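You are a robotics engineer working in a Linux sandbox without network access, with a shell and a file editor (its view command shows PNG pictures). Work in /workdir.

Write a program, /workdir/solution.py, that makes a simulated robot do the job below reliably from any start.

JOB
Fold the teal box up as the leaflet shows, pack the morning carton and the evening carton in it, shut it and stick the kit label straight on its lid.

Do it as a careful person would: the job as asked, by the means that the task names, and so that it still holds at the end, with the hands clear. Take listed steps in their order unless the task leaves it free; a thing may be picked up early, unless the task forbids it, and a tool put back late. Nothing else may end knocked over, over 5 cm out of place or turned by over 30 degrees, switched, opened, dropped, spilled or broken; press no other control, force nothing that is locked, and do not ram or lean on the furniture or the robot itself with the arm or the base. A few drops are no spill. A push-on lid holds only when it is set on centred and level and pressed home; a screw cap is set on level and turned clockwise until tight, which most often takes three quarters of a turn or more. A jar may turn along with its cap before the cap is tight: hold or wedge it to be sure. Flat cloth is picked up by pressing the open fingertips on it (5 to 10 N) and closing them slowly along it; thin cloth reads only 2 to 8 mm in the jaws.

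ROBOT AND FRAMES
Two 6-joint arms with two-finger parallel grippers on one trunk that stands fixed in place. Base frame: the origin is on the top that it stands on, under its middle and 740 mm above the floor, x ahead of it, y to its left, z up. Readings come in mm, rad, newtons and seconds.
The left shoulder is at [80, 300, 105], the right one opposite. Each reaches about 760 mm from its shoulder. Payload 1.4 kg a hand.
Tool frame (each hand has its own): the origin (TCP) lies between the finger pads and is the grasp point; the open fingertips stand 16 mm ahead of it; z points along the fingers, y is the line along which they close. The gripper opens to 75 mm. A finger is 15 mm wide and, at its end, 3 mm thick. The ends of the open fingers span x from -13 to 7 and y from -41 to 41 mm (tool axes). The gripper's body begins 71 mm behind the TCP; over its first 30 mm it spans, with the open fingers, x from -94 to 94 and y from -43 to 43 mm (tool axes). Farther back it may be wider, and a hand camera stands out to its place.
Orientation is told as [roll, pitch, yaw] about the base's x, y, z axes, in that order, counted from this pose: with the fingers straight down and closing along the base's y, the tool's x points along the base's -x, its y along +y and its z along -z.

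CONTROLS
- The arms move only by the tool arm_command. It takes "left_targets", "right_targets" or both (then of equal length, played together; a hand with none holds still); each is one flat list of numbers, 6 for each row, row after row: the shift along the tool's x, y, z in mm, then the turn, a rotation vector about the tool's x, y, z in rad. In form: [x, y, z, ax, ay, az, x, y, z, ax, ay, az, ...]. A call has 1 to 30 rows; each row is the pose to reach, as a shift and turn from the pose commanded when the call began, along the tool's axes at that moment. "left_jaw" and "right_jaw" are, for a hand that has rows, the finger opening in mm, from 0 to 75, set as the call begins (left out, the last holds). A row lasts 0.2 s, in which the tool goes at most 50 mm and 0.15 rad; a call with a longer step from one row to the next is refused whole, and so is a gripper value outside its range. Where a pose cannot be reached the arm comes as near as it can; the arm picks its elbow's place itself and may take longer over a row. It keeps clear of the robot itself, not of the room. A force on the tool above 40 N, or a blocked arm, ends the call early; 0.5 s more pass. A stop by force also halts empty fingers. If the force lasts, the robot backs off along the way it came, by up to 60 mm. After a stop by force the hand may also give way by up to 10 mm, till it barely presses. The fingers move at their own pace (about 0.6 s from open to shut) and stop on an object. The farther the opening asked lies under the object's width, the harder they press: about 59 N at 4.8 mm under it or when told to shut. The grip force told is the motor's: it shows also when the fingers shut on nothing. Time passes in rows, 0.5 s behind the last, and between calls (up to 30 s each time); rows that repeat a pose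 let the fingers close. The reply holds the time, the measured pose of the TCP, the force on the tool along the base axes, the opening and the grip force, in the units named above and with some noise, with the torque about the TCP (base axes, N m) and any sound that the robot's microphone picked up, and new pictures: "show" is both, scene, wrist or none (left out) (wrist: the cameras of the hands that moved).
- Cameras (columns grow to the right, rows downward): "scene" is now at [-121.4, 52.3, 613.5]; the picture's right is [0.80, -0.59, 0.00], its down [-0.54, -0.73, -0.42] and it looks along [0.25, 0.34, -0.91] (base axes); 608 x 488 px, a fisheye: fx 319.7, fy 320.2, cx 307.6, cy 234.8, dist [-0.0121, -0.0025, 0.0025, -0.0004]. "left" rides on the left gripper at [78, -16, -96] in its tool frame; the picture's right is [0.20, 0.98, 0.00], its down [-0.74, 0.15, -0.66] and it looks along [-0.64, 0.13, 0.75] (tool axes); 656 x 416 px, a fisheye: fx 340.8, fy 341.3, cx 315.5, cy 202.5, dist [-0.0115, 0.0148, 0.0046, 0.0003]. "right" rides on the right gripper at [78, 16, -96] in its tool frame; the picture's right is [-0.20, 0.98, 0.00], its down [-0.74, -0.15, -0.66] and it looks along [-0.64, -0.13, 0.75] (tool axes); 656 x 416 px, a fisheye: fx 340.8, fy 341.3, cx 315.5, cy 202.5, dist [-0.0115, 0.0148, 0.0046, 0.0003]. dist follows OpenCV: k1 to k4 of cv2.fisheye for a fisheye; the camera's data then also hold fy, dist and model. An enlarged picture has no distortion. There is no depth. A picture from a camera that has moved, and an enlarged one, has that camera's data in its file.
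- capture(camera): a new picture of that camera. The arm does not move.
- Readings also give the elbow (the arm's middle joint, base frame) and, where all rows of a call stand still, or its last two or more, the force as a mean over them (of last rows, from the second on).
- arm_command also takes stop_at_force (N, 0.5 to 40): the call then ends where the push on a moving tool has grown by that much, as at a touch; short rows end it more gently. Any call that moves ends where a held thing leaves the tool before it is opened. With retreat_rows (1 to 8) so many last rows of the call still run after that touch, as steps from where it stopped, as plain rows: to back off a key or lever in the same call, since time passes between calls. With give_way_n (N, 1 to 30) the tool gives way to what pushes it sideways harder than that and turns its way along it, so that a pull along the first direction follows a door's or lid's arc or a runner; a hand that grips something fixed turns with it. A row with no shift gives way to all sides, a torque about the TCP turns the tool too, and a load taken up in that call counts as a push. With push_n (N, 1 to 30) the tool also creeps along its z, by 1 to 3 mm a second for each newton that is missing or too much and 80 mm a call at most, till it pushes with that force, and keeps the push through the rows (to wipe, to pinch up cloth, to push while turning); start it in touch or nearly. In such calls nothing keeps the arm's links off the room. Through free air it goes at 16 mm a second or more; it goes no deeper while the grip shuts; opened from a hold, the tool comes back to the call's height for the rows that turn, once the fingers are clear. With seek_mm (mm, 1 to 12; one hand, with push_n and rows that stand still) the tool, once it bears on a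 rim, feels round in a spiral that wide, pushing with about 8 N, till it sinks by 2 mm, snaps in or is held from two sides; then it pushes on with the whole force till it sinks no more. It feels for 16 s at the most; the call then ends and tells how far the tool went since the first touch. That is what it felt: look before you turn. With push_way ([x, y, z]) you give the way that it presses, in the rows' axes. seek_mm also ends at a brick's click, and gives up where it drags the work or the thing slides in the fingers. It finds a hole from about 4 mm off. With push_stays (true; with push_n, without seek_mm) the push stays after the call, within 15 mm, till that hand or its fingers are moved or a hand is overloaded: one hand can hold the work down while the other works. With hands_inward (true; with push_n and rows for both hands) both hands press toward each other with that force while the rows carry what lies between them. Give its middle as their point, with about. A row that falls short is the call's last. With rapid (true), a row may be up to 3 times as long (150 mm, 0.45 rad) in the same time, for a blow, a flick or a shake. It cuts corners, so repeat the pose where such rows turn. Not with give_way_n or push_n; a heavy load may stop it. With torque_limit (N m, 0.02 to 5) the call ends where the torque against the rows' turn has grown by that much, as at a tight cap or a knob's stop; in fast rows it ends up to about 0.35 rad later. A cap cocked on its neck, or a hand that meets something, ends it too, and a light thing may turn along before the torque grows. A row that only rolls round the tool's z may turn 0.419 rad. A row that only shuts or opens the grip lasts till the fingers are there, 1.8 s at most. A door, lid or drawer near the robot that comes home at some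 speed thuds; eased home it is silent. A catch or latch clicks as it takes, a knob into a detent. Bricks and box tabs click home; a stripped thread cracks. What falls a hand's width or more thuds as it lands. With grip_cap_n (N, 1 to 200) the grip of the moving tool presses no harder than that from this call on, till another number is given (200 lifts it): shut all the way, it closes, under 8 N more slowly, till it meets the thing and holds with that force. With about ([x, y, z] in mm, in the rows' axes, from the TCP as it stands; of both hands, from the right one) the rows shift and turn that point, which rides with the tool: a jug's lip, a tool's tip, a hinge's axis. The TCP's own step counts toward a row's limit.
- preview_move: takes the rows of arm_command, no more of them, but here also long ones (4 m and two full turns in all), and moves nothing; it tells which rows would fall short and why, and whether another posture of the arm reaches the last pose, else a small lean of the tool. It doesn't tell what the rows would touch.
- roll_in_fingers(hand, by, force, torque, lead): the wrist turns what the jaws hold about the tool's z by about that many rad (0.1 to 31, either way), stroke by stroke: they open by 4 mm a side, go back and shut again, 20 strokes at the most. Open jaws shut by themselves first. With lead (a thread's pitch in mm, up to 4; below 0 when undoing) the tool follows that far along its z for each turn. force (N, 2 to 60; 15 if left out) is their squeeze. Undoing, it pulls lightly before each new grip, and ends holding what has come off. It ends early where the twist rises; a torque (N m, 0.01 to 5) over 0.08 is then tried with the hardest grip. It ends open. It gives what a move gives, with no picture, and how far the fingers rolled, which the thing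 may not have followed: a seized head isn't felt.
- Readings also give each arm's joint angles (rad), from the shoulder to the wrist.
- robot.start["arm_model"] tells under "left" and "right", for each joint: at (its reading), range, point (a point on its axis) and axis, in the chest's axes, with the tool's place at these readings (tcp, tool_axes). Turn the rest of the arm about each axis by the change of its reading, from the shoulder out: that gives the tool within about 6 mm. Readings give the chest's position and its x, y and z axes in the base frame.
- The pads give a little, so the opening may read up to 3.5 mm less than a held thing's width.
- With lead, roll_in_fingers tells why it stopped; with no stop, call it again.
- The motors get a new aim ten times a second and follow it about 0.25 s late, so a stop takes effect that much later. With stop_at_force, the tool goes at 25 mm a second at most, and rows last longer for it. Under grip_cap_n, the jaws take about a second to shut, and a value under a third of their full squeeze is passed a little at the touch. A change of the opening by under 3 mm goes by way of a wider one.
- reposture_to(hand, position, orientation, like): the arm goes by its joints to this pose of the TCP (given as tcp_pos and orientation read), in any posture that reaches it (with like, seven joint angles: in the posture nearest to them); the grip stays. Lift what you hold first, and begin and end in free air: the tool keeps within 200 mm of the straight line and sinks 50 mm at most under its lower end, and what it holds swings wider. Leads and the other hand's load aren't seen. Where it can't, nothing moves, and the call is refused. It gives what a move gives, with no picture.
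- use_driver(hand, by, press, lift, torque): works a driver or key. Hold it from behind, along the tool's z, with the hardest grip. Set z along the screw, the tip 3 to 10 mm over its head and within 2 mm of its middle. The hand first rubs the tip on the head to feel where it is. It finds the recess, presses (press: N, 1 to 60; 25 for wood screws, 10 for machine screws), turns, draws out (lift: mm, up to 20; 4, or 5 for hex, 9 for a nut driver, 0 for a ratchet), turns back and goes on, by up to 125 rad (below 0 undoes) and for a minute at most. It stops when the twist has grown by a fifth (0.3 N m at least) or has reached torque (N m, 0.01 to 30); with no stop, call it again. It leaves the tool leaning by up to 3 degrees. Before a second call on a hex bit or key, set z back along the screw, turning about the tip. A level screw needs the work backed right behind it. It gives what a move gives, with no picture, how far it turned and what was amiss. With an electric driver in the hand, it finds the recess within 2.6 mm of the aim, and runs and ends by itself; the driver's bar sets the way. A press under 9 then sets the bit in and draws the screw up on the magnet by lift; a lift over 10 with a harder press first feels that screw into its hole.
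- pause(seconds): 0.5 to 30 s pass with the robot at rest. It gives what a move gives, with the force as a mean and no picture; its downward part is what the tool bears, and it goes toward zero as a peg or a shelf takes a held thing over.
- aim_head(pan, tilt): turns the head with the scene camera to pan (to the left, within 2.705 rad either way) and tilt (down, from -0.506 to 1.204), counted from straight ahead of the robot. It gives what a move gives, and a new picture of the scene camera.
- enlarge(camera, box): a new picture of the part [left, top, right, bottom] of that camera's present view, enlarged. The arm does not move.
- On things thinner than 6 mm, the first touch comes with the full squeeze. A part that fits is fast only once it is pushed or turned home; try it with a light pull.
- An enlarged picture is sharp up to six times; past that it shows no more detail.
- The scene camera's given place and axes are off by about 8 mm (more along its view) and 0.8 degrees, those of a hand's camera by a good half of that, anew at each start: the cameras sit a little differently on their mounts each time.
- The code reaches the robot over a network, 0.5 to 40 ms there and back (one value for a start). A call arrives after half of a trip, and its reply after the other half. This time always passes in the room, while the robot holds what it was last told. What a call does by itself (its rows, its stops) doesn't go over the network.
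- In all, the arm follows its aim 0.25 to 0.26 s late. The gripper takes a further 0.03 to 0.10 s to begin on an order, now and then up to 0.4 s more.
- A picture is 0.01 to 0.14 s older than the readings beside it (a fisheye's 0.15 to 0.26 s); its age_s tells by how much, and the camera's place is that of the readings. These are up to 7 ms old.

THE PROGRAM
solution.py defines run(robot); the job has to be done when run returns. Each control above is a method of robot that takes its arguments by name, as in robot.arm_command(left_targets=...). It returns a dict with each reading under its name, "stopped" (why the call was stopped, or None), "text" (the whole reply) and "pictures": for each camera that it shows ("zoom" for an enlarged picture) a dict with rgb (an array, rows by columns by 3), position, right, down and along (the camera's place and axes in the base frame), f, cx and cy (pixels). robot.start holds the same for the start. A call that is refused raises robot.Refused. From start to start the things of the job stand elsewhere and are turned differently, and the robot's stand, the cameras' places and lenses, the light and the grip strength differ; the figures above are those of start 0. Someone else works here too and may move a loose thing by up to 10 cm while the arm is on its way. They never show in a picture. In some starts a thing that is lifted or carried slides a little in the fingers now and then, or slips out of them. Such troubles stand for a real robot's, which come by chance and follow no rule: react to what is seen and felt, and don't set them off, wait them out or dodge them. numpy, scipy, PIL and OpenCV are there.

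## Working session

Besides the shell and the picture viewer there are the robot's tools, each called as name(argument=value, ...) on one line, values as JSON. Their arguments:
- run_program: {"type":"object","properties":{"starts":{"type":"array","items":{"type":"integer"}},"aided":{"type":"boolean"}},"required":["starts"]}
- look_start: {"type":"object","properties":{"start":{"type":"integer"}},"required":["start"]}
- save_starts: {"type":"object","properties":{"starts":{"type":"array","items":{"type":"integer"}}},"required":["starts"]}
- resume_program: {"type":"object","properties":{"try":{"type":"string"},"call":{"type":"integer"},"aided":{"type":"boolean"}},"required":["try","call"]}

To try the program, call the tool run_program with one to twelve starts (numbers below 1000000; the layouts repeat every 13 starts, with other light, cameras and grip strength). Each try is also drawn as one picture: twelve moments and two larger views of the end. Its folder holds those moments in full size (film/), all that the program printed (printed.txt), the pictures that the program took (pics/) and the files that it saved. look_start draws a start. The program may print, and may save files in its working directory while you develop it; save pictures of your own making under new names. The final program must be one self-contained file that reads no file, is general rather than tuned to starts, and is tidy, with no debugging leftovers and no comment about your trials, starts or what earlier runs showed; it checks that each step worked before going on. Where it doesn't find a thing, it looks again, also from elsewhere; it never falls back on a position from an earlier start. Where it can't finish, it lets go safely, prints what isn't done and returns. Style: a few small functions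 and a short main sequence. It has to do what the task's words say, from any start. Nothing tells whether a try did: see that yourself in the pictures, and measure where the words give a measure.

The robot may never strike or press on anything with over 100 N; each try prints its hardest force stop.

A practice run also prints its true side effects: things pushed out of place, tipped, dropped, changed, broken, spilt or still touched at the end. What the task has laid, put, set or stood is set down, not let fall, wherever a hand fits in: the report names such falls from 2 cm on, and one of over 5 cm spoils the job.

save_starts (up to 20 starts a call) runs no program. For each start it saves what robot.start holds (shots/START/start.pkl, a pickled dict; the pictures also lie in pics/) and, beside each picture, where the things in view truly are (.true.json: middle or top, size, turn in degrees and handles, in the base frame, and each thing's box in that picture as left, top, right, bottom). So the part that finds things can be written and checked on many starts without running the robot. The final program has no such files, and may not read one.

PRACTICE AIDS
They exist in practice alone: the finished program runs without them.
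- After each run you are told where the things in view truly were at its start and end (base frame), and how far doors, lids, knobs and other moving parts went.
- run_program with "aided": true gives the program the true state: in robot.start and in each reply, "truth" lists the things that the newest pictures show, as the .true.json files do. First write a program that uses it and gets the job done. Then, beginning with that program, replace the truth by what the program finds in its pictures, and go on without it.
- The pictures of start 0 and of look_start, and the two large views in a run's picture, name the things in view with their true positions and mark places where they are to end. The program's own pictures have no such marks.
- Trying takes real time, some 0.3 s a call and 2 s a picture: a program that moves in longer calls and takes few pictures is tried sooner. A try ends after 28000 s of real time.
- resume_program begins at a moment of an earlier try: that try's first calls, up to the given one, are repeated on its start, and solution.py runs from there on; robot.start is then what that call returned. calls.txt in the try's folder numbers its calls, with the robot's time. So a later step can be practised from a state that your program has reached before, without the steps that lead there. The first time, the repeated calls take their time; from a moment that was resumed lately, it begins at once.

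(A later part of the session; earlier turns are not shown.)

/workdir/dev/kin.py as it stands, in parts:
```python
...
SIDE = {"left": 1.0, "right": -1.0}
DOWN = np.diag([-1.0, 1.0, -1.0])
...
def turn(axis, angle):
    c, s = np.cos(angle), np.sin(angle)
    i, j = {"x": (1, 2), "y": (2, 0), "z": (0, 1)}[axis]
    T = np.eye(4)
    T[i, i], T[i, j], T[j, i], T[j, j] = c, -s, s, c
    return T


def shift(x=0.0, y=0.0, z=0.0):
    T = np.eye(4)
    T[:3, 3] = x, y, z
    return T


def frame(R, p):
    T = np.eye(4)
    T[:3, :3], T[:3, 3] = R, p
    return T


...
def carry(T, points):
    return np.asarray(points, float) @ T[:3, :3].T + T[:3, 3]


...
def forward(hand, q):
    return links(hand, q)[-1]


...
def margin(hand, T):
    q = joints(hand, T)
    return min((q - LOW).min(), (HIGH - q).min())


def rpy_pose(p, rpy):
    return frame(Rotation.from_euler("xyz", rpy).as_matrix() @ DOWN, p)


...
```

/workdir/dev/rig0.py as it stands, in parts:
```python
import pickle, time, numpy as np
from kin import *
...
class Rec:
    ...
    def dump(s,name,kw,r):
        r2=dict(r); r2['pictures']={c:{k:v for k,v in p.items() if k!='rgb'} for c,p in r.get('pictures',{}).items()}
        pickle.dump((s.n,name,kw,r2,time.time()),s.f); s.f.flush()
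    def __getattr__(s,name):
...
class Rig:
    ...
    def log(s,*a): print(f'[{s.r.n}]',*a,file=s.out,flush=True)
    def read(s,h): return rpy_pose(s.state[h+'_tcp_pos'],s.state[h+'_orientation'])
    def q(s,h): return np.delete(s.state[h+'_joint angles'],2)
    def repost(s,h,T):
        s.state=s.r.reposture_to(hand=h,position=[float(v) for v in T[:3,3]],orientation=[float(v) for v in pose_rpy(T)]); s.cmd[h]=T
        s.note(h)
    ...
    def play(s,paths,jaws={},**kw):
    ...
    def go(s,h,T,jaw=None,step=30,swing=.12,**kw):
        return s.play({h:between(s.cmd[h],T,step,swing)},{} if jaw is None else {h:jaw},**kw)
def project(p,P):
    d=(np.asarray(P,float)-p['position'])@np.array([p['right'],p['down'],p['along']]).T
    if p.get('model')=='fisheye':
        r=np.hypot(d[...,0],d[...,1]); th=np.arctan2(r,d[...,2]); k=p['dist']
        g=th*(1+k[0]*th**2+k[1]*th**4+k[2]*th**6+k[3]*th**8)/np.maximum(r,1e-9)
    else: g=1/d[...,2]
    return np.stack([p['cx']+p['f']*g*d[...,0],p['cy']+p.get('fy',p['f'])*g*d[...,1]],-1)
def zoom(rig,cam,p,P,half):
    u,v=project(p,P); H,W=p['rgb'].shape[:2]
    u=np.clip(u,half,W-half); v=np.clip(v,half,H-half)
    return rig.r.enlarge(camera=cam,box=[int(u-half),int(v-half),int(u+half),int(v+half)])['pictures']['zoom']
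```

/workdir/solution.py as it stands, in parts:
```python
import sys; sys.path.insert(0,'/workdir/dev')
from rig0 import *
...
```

```bash
cd /workdir && cat runs/004_start10/out.txt; ls runs/004_start10/pics/*.png | xargs -n1 basename | tr '\n' ' '; cat > dev/mont.py <<'EOF'
import sys,glob,os
from PIL import Image,ImageDraw
def mont(files,cols=3,w=608,out='/workdir/pics/m.png'):
    ims=[Image.open(f).convert('RGB') if isinstance(f,str) else Image.fromarray(f) for f in files]
    ims=[i.resize((w,int(i.height*w/i.width)),Image.LANCZOS) for i in ims]
    rows=[ims[i:i+cols] for i in range(0,len(ims),cols)]
    W=Image.new('RGB',(w*min(cols,len(ims)),sum(max(i.height for i in r) for r in rows)));y=0;k=0
    for r in rows:
        for j,i in enumerate(r):
            if isinstance(files[k],str): ImageDraw.Draw(i).text((3,3),os.path.basename(files[k]),fill=(255,255,0))
            W.paste(i,(j*w,y));k+=1
        y+=max(i.height for i in r)
    g=float(os.environ.get('G',1))
    if g!=1: W=W.point(lambda v:255*(v/255)**g)
    W.save(out)
if __name__=='__main__':
    run,cols,w=sys.argv[1:4]
    d=sorted(glob.glob(f'/workdir/runs/{int(run):03d}_*'))[0]
    fs=[]
    for a in sys.argv[4:]:
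        if '-' in a:
            lo,hi=a.split('-')
            for i in range(int(lo),int(hi)+1): fs+=sorted(glob.glob(f'{d}/pics/{i:03d}_*.png'))
        elif a.isdigit(): fs+=sorted(glob.glob(f'{d}/pics/{int(a):03d}_*.png'))
        else: fs+=sorted(glob.glob(f'{d}/{a}'))
    mont(fs,int(cols),int(w))
EOF
G=0.6 python3 dev/mont.py 4 3 600 2-10
```

```text
[1] left cmd [380. 295. 135.] err [1.8 0.  1.3] dq [ -3.   7. -14.   6.  -5.  -3.] F [2.6, 0.6, 1.9] 74.9 
[2] right cmd [ 380. -295.  135.] err [ 1.8 -0.2  0.5] dq [ -3.  12. -17.  10.  -3.  -3.] F [4.2, -0.6, 3.1] 75.1 
[3] -0.30791793972495807 [ 0.62 -0.17  2.37 -0.63  0.62  2.37]
[3] -0.30791793972495807 [ 0.62 -0.17  2.37 -0.63  0.62  2.37]
[3] 0.580606429758605 [ 0.62 -0.23  2.17 -0.36  0.62  0.8 ]
[4] left cmd [260. -30. 300.] err [ 3.6 -1.3  1.3] dq [ -2.   9. -10.  -6.   5.  -2.] F [3.5, -1.5, 1.6] 74.9 
[5] left cmd [260. -30. 300.] err [ 3.5 -1.2 -0.2] dq [ -2.  10.  -5. -10.   4.   2.] F [1.6, -2.0, 0.3] 0.0 
[8] -0.2864710406597313 [ 0.77 -0.38  2.52 -0.57  0.77 -2.35]
[8] 0.7338110916683646 [ 0.77 -0.43  2.3  -0.29  0.77 -0.77]
[9] left cmd [260. -30. 300.] err [ 1.1 -0.9  3. ] dq [ -5.   8. -10.  -5.  -8.   4.] F [2.6, -1.0, 2.7] 0.0 
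[10] left cmd [260. -30. 300.] err [ 1.2 -1.   2. ] dq [ -5.   8. -10.  -2.  -8.  -0.] F [1.6, -1.0, 0.7] 40.3 
[13] 0.7338110916683646 [ 0.77 -0.43  2.3  -0.29  0.77 -0.77]
[14] left cmd [260. -30. 300.] err [ 1.2 -1.   2. ] dq [ -5.   8. -10.  -2.  -8.  -0.] F [0.8, -2.1, 0.6] 40.3 
[15] left cmd [260. -30. 300.] err [ 1.4 -0.8  1.6] dq [-5.  8. -8. -4. -8.  2.] F [0.8, -1.4, 1.4] 0.1 
000_left.png 000_right.png 000_scene.png 003_scene.png 006_zoom.png 007_zoom.png 008_left.png 012_zoom.png 013_zoom.png 014_left.png 017_zoom.png 018_zoom.png 019_left.png 
```

View /workdir/pics/m.png

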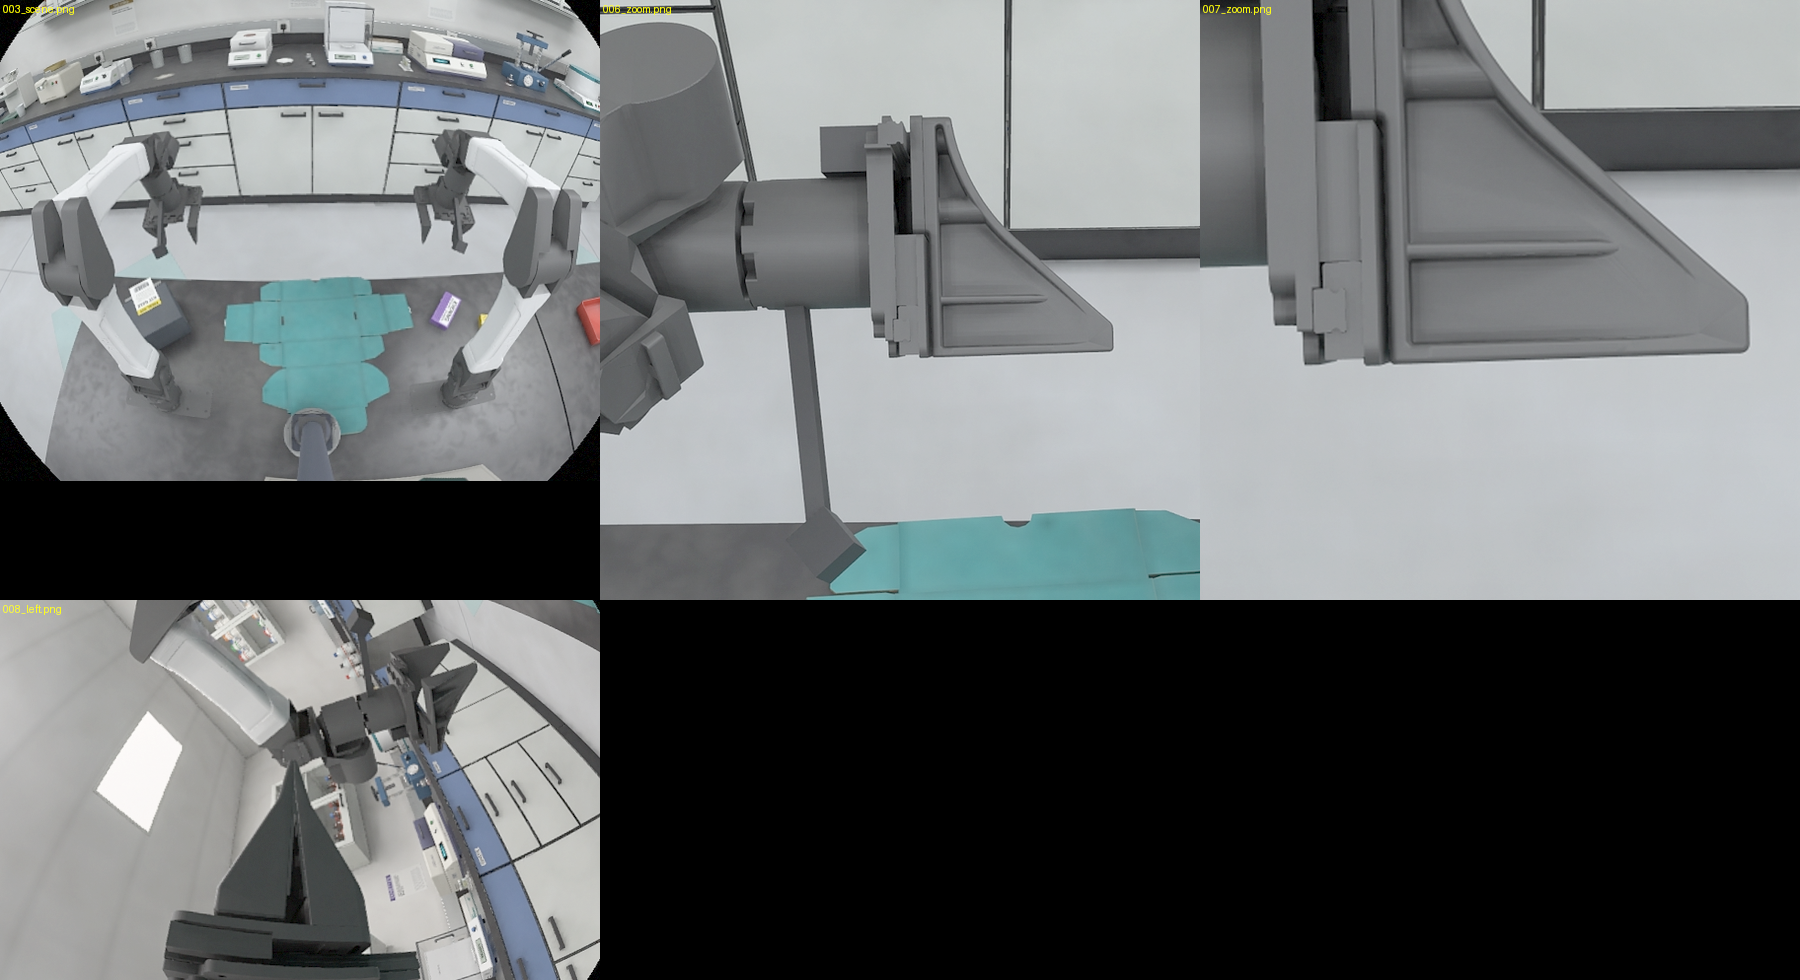

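```bash
cd /workdir && cat > dev/ana.py <<'EOF'
import sys,glob,pickle,json,numpy as np,cv2
sys.path.insert(0,'/workdir/dev')
from PIL import Image
from kin import *
from rig0 import project
from mont import mont
def rundir(run): return sorted(glob.glob(f'/workdir/runs/{int(run):03d}_*'))[0]
def load(run):
    out={}
    with open(rundir(run)+'/log.pkl','rb') as f:
        while True:
            try: n,name,kw,r,t=pickle.load(f)
            except EOFError: break
            r['name']=name;r['kw']=kw;r['t']=t;out[n]=r
    return out
def pic(run,n,cam=None):
    f=sorted(glob.glob(f'{rundir(run)}/pics/{n:03d}_{cam or "*"}.png'))[0]
    p=json.load(open(f[:-3]+'json'));p={k:(np.array(v) if isinstance(v,list) else v) for k,v in p.items()};p['rgb']=np.array(Image.open(f).convert('RGB'));return p
def tool(r,h): return rpy_pose(r[h+'_tcp_pos'],r[h+'_orientation'])
def ortho(p,T,xr,yr,s=3,grid=10):
    xs=np.arange(xr[0],xr[1],1/s);ys=np.arange(yr[1],yr[0],-1/s)
    X,Y=np.meshgrid(xs,ys);uv=project(p,carry(T,np.stack([X,Y,0*X],-1))).astype(np.float32)
    im=cv2.remap(p['rgb'],uv[...,0],uv[...,1],cv2.INTER_CUBIC)
    if grid:
        o=im.copy()
        for x in range(int(np.ceil(xr[0]/grid))*grid,xr[1],grid):
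            u=int((x-xr[0])*s);cv2.line(o,(u,0),(u,len(ys)),(255,0,0) if x%(5*grid)==0 else (255,255,0),1)
        for y in range(int(np.ceil(yr[0]/grid))*grid,yr[1],grid):
            v=int((yr[1]-y)*s);cv2.line(o,(0,v),(len(xs),v),(255,0,0) if y%(5*grid)==0 else (255,255,0),1)
        im=cv2.addWeighted(im,.75,o,.25,0)
        for x in range(int(np.ceil(xr[0]/grid/5))*grid*5,xr[1],grid*5): cv2.putText(im,str(x),(int((x-xr[0])*s)+2,12),0,.4,(255,0,255))
        for y in range(int(np.ceil(yr[0]/grid/5))*grid*5,yr[1],grid*5): cv2.putText(im,str(y),(2,int((yr[1]-y)*s)-2),0,.4,(255,0,255))
    return im
EOF
cd dev; G=0.7 python3 -c "
from ana import *
L=load(4)
print([(n,round(L[n]['t']-L[n-1]['t'],1),L[n]['name'][:4]) for n in range(1,20)])
XZ=frame(np.array([[0,0,1],[1,0,0],[0,1,0]]).T,[0,0,0]); YZ=frame(np.array([[0,0,1],[0,1,0],[-1,0,0]]).T,[-5,0,0])
a=ortho(pic(4,6),tool(L[5],'left')@XZ,(-180,30),(-110,100),3.5)
b=ortho(pic(4,12),tool(L[10],'left')@YZ,(-180,30),(-105,105),3.5)
c=ortho(pic(4,17),tool(L[15],'left')@YZ,(-110,30),(-70,70),5)
mont([a,b,c],3,660)
print(L[10]['text'])
"
```

```text
Traceback (most recent call last):
  File "<string>", line 4, in <module>
    print([(n,round(L[n]['t']-L[n-1]['t'],1),L[n]['name'][:4]) for n in range(1,20)])
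                    ~^^^
KeyError: 19
```

View /workdir/pics/m.png

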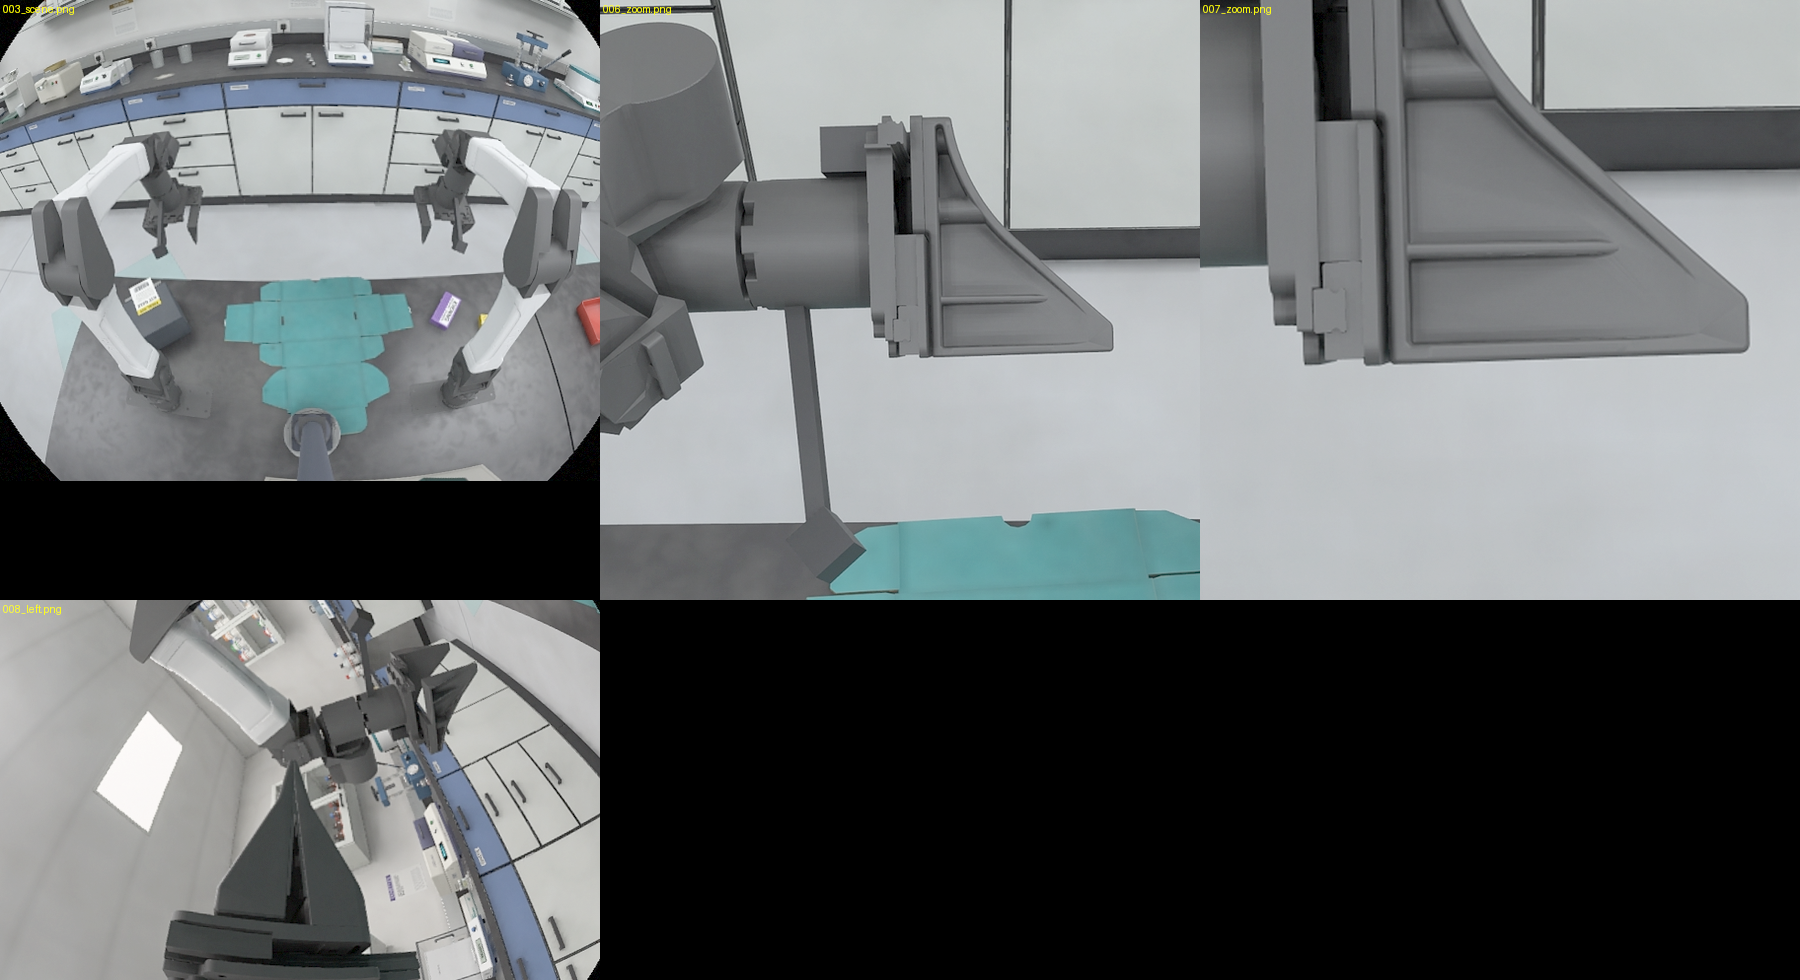

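```bash
cd /workdir/dev; rm ../pics/m.png; G=0.7 python3 -c "
from ana import *
L=load(4)
print([(n,round(L[n]['t']-L[n-1]['t'],1),L[n]['name'][:4]) for n in range(1,19)])
XZ=frame(np.array([[0,0,1],[1,0,0],[0,1,0]]).T,[0,0,0]); YZ=frame(np.array([[0,0,1],[0,1,0],[-1,0,0]]).T,[-5,0,0])
a=ortho(pic(4,6),tool(L[5],'left')@XZ,(-180,30),(-110,100),3.5)
b=ortho(pic(4,12),tool(L[10],'left')@YZ,(-180,30),(-105,105),3.5)
c=ortho(pic(4,17),tool(L[15],'left')@YZ,(-110,30),(-70,70),5)
mont([a,b,c],3,660)
print(L[10]['text'])
"; cat ../runs/004*/calls.txt | tr '\n' ';'
```

```text
[(1, 1.6, 'repo'), (2, 1.1, 'repo'), (3, 3.3, 'aim_'), (4, 1.7, 'repo'), (5, 2.0, 'arm_'), (6, 1.8, 'enla'), (7, 1.6, 'enla'), (8, 2.4, 'capt'), (9, 1.3, 'repo'), (10, 1.3, 'arm_'), (11, 2.5, 'enla'), (12, 1.5, 'enla'), (13, 1.9, 'capt'), (14, 0.8, 'repo'), (15, 1.3, 'arm_'), (16, 1.6, 'enla'), (17, 1.4, 'enla'), (18, 1.7, 'capt')]
clock: 9.3
left_tcp_pos: [261.2, -31.0, 302.0]
left_orientation: [1.574, -0.794, 3.136]
left_force: [1.6, -1.0, 0.7]
left_mean force: [0.93, -0.62, 0.37]
left_wrist_torque: [-0.02, -0.01, -0.03]
left_gripper_width: 40.3
left_gripper_force: 0.1
left_joint angles: [0.764, -0.424, 0.0, 2.286, -0.295, 0.761, -0.775]
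left_elbow: [-2.8, 362.4, 343.3]
right_tcp_pos: [380.9, -295.3, 133.7]
right_orientation: [0.003, -0.193, 0.002]
right_force: [3.2, 0.4, 1.4]
right_mean force: [2.81, -0.35, 1.44]
right_wrist_torque: [-0.01, 0.0, -0.01]
right_gripper_width: 75.1
right_gripper_force: 0.1
right_joint angles: [0.012, 0.175, 0.0, 1.585, 1.189, 1.571, 0.012]
right_elbow: [124.0, -301.1, 365.2]
left joints allow a turn about the tool's z of: [1.222, -2.793]
chest position: [-0.2, 0.0, 104.8]
chest axes: [[1.0, 0.0, 0.0], [0.0, 1.0, 0.0], [0.0, 0.0, 1.0]]
head pan, tilt: [0.0, 0.799]
1 1.4 s reposture_to;2 2.3 s reposture_to;3 3.5 s aim_head;4 4.8 s reposture_to;5 6.5 s arm_command;6 6.5 s enlarge;7 6.5 s enlarge;8 6.5 s capture;9 7.8 s reposture_to;10 9.3 s arm_command;11 9.3 s enlarge;12 9.3 s enlarge;13 9.3 s capture;14 10.0 s reposture_to;15 11.6 s arm_command;16 11.6 s enlarge;17 11.6 s enlarge;18 11.6 s capture;
```

View /workdir/pics/m.png

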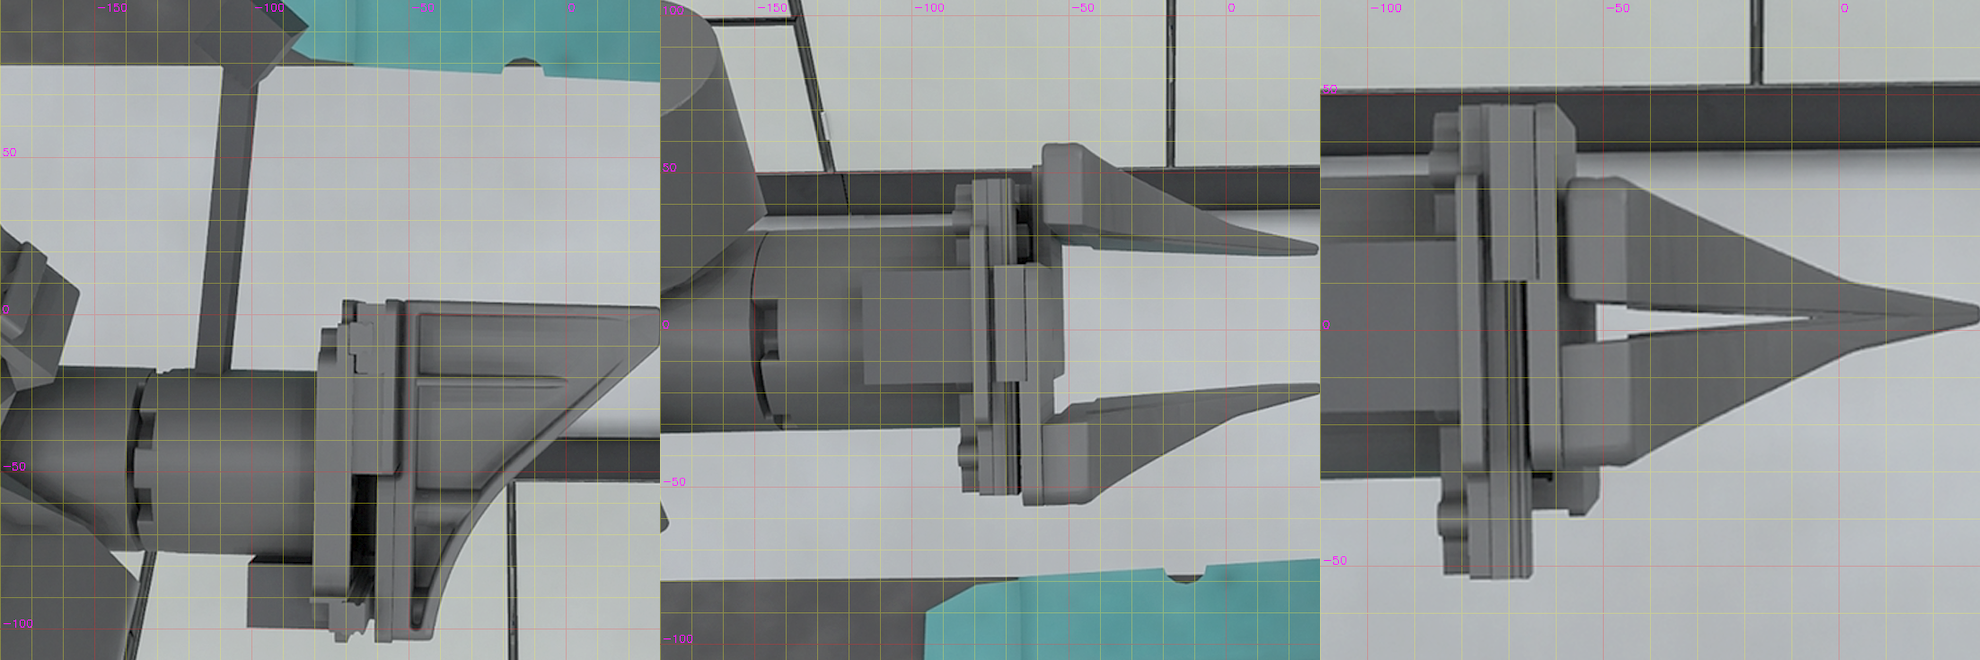

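```bash
cd /workdir
python3 - <<'EOF'
import re
s=open('/workdir/dev/rig0.py').read()
s=s.replace("""        pickle.dump((s.n,name""","""        for c,p in r.get('pictures',{}).items(): r2['pictures'][c]['png']=cv2.imencode('.png',p['rgb'])[1]
        pickle.dump((s.n,name""").replace("import pickle, time,","import cv2, pickle, time,")
open('/workdir/dev/rig0.py','w').write(s)
s=open('/workdir/dev/ana.py').read()
s+='''
def lp(r,cam=None):
    c=cam or list(r['pictures'])[0]; p=dict(r['pictures'][c]); p['rgb']=cv2.imdecode(p['png'],1); return p
def truebox(r):
    t=[x for x in r['truth'] if x['name']=='teal box'][0]
    return shift(*t['centre'][:2],0)@turn('z',np.radians(t['yaw']))
'''
open('/workdir/dev/ana.py','w').write(s)
EOF
cat > solution.py <<'EOF'
import sys; sys.path.insert(0,'/workdir/dev')
from rig0 import *
def run(robot):
    g=Rig(robot)
    t=[x for x in robot.start['truth'] if x['name']=='teal box'][0]
    B=shift(*t['centre'][:2],0)@turn('z',np.radians(t['yaw']))
    park={h:forward(h,[-0.3,-0.3,1.75,1.1,1.57,0]) for h in SIDE}
    for h in SIDE: g.repost(h,park[h])
    p=g.r.aim_head(pan=float(np.arctan2(B[1,3],B[0,3]+150)),tilt=1.1)['pictures']['scene']
    zoom(g,'scene',p,carry(B,[0,70,0]),125)
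    for P in ([-130,0,0],[130,0,0],[0,-30,0],[-60,160,0],[60,160,0]): zoom(g,'scene',p,carry(B,P),55)
    rng=np.random.default_rng(1)
    for h in SIDE:
        n=0
        while n<22:
            yaw=-SIDE[h]*1.0+rng.uniform(-1.6,1.6)
            R=Rotation.from_rotvec(np.r_[rng.normal(0,.4,2),0]).as_matrix()@turn('z',yaw)[:3,:3]@DOWN
            T=frame(R,np.r_[B[:2,3]+rng.uniform(-170,170,2),rng.uniform(50,140)])
            c=carry(T,[78,0,-96]); a=R@[-.45,0,.89]; hit=c-a*c[2]/a[2]
            if margin(h,T)<.1 or np.linalg.norm(hit-carry(B,[0,30,0]))>70 or R[2,2]>-.6 or T[0,3]<130 or c[0]<90 or T[1,3]*SIDE[h]<-80: continue
            try: g.repost(h,T)
            except robot.Refused as e: g.log('refused',e); continue
            g.play({h:[T]*3},{h:[75,75,40,20,0][n] if n<5 else 75},show='wrist'); n+=1
        if h=='right':
            T=rpy_pose([230,-100,60],[0,0,1.0]); g.repost('right',T)
            for ax in range(3):
                for d in (20,2,2,-2,-2,-2,-2,-2,-2,-12):
                    T=shift(*(np.eye(3)[ax]*d))@T; g.go('right',T)
        T=rpy_pose(carry(B,[0,0,40]),[0,0,-SIDE[h]]); g.repost(h,T); g.play({h:[T]*3},{h:0})
        for i in range(12):
            T=shift(z=-3)@T; g.go(h,T,show='wrist' if i in (3,11) else 'none')
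            if g.state['stopped']: break
        g.go(h,shift(z=40)@T)
        g.go(h,shift(z=-20)@T,stop_at_force=12); g.log(g.state['text'] if h=='left' else '')
        g.go(h,g.cmd[h])
        g.go(h,shift(z=50)@g.cmd[h])
        g.repost(h,park[h])
EOF
```

```text
(no output)
```

run_program(starts=[10,23], aided=true)

```text
start 10: the program ran to its end; ended at 163 s after 166 calls; force stops 0; side effects: none; picture: runs/005_start10/film.png
truly, at the start (base frame, mm): teal box middle [262.0, -20.0, 2.0], turned 93.0 degrees; morning carton middle [205.0, -449.0, 9.0], turned 78.0 degrees; teal box inside top [258.0, -20.0, 3.0], turned 93.0 degrees; evening carton middle [261.0, -321.0, 9.0], turned 141.0 degrees; kit label middle [266.0, 375.0, 75.0], turned 127.0 degrees; label feeder middle [234.0, 351.0, 38.0], turned 127.0 degrees; teal box left inner wall middle [273.0, -202.0, 2.0], turned to -0.0 degrees (shut 90.0, open 0.0); teal box left wall top middle [271.0, -170.0, 2.0], turned to -0.0 degrees (shut 90.0, open 0.0); teal box left front ear middle [348.0, -122.0, 2.0], turned to -0.0 degrees (shut 90.0, open 0.0); teal box right inner wall middle [251.0, 163.0, 2.0], turned to -0.0 degrees (shut 90.0, open 0.0); teal box left outer wall middle [269.0, -138.0, 2.0], turned to -0.0 degrees (shut 90.0, open 0.0); teal box right front ear middle [335.0, 92.0, 2.0], turned to -0.0 degrees (shut 90.0, open 0.0); teal box right wall top middle [253.0, 131.0, 2.0], turned to -0.0 degrees (shut 90.0, open 0.0); teal box right outer wall middle [255.0, 98.0, 2.0], turned to -0.0 degrees (shut 90.0, open 0.0); teal box left back ear middle [189.0, -132.0, 2.0], turned to 0.0 degrees (shut 90.0, open 0.0); teal box front wall middle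 [342.0, -15.0, 2.0], turned to 0.0 degrees (shut 90.0, open 0.0)
truly, at the end (base frame, mm): teal box middle [262.0, -20.0, 2.0], turned 93.0 degrees; morning carton middle [205.0, -449.0, 9.0], turned 78.0 degrees; teal box inside top [258.0, -20.0, 3.0], turned 93.0 degrees; evening carton middle [261.0, -321.0, 9.0], turned 141.0 degrees; kit label middle [266.0, 375.0, 75.0], turned 127.0 degrees; label feeder middle [234.0, 351.0, 38.0], turned 127.0 degrees; teal box left inner wall middle [273.0, -202.0, 2.0], turned to -0.0 degrees (shut 90.0, open 0.0); teal box left wall top middle [271.0, -170.0, 2.0], turned to -0.0 degrees (shut 90.0, open 0.0); teal box right inner wall middle [251.0, 163.0, 2.0], turned to -0.0 degrees (shut 90.0, open 0.0); teal box left outer wall middle [269.0, -138.0, 2.0], turned to 0.0 degrees (shut 90.0, open 0.0); teal box left front ear middle [348.0, -122.0, 2.0], turned to 0.0 degrees (shut 90.0, open 0.0); teal box right wall top middle [253.0, 131.0, 2.0], turned to -0.0 degrees (shut 90.0, open 0.0); teal box left back ear middle [189.0, -132.0, 2.0], turned to 0.0 degrees (shut 90.0, open 0.0); teal box right front ear middle [335.0, 92.0, 2.0], turned to 0.0 degrees (shut 90.0, open 0.0); teal box right outer wall middle [255.0, 98.0, 2.0], turned to 0.0 degrees (shut 90.0, open 0.0); teal box left lid wing middle [107.0, -128.0, 2.0], turned to 0.0 degrees (shut 90.0, open 0.0)
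truly, parts that move: teal box left inner wall turns from 90 (shut) to 0 (open) degrees: -0 at the start, -0 to -0 on the way, -0 at the end; teal box left wall top turns from 90 (shut) to 0 (open) degrees: -0 at the start, -0 to -0 on the way, -0 at the end; teal box left front ear turns from 90 (shut) to 0 (open) degrees: -0 at the start, -0 to -0 on the way, 0 at the end; teal box right inner wall turns from 90 (shut) to 0 (open) degrees: -0 at the start, -0 to -0 on the way, -0 at the end; teal box left outer wall turns from 90 (shut) to 0 (open) degrees: -0 at the start, -0 to -0 on the way, 0 at the end; teal box right front ear turns from 90 (shut) to 0 (open) degrees: -0 at the start, -0 to -0 on the way, 0 at the end; teal box right wall top turns from 90 (shut) to 0 (open) degrees: -0 at the start, -0 to -0 on the way, -0 at the end; teal box right outer wall turns from 90 (shut) to 0 (open) degrees: -0 at the start, -0 to -0 on the way, 0 at the end

start 23: the program ran to its end; ended at 166 s after 166 calls; force stops 0; side effects: none; picture: runs/005_start23/film.png
truly, at the start (base frame, mm): teal box middle [262.0, -20.0, 2.0], turned 93.0 degrees; morning carton middle [205.0, -449.0, 9.0], turned 78.0 degrees; teal box inside top [258.0, -20.0, 3.0], turned 93.0 degrees; evening carton middle [261.0, -321.0, 9.0], turned 141.0 degrees; kit label middle [266.0, 375.0, 75.0], turned 127.0 degrees; label feeder middle [234.0, 351.0, 38.0], turned 127.0 degrees; teal box left inner wall middle [273.0, -202.0, 2.0], turned to -0.0 degrees (shut 90.0, open 0.0); teal box left wall top middle [271.0, -170.0, 2.0], turned to -0.0 degrees (shut 90.0, open 0.0); teal box left front ear middle [348.0, -122.0, 2.0], turned to -0.0 degrees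 (shut 90.0, open 0.0); teal box right inner wall middle [251.0, 163.0, 2.0], turned to -0.0 degrees (shut 90.0, open 0.0); teal box left outer wall middle [269.0, -138.0, 2.0], turned to -0.0 degrees (shut 90.0, open 0.0); teal box right front ear middle [335.0, 92.0, 2.0], turned to -0.0 degrees (shut 90.0, open 0.0); teal box right wall top middle [253.0, 131.0, 2.0], turned to -0.0 degrees (shut 90.0, open 0.0); teal box right outer wall middle [255.0, 98.0, 2.0], turned to -0.0 degrees (shut 90.0, open 0.0); teal box left back ear middle [189.0, -132.0, 2.0], turned to 0.0 degrees (shut 90.0, open 0.0); teal box front wall middle [342.0, -15.0, 2.0], turned to 0.0 degrees (shut 90.0, open 0.0)
truly, at the end (base frame, mm): teal box middle [262.0, -20.0, 2.0], turned 93.0 degrees; morning carton middle [205.0, -449.0, 9.0], turned 78.0 degrees; teal box inside top [258.0, -20.0, 3.0], turned 93.0 degrees; evening carton middle [261.0, -321.0, 9.0], turned 141.0 degrees; kit label middle [266.0, 375.0, 75.0], turned 127.0 degrees; label feeder middle [234.0, 351.0, 38.0], turned 127.0 degrees; teal box left inner wall middle [273.0, -202.0, 2.0], turned to -0.0 degrees (shut 90.0, open 0.0); teal box left wall top middle [271.0, -171.0, 2.0], turned to -0.0 degrees (shut 90.0, open 0.0); teal box right inner wall middle [251.0, 163.0, 2.0], turned to -0.0 degrees (shut 90.0, open 0.0); teal box left outer wall middle [269.0, -138.0, 2.0], turned to 0.0 degrees (shut 90.0, open 0.0); teal box left front ear middle [348.0, -122.0, 2.0], turned to 0.0 degrees (shut 90.0, open 0.0); teal box right wall top middle [253.0, 131.0, 2.0], turned to -0.0 degrees (shut 90.0, open 0.0); teal box left back ear middle [189.0, -132.0, 2.0], turned to 0.0 degrees (shut 90.0, open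 0.0); teal box right front ear middle [335.0, 92.0, 2.0], turned to 0.0 degrees (shut 90.0, open 0.0); teal box right outer wall middle [255.0, 98.0, 2.0], turned to 0.0 degrees (shut 90.0, open 0.0); teal box left lid wing middle [107.0, -128.0, 2.0], turned to 0.0 degrees (shut 90.0, open 0.0)
truly, parts that move: teal box left inner wall turns from 90 (shut) to 0 (open) degrees: -0 at the start, -0 to -0 on the way, -0 at the end; teal box left wall top turns from 90 (shut) to 0 (open) degrees: -0 at the start, -0 to -0 on the way, -0 at the end; teal box left front ear turns from 90 (shut) to 0 (open) degrees: -0 at the start, -0 to -0 on the way, 0 at the end; teal box right inner wall turns from 90 (shut) to 0 (open) degrees: -0 at the start, -0 to -0 on the way, -0 at the end; teal box left outer wall turns from 90 (shut) to 0 (open) degrees: -0 at the start, -0 to -0 on the way, 0 at the end; teal box right front ear turns from 90 (shut) to 0 (open) degrees: -0 at the start, -0 to -0 on the way, 0 at the end; teal box right wall top turns from 90 (shut) to 0 (open) degrees: -0 at the start, -0 to -0 on the way, -0 at the end; teal box right outer wall turns from 90 (shut) to 0 (open) degrees: -0 at the start, -0 to -0 on the way, 0 at the end
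```

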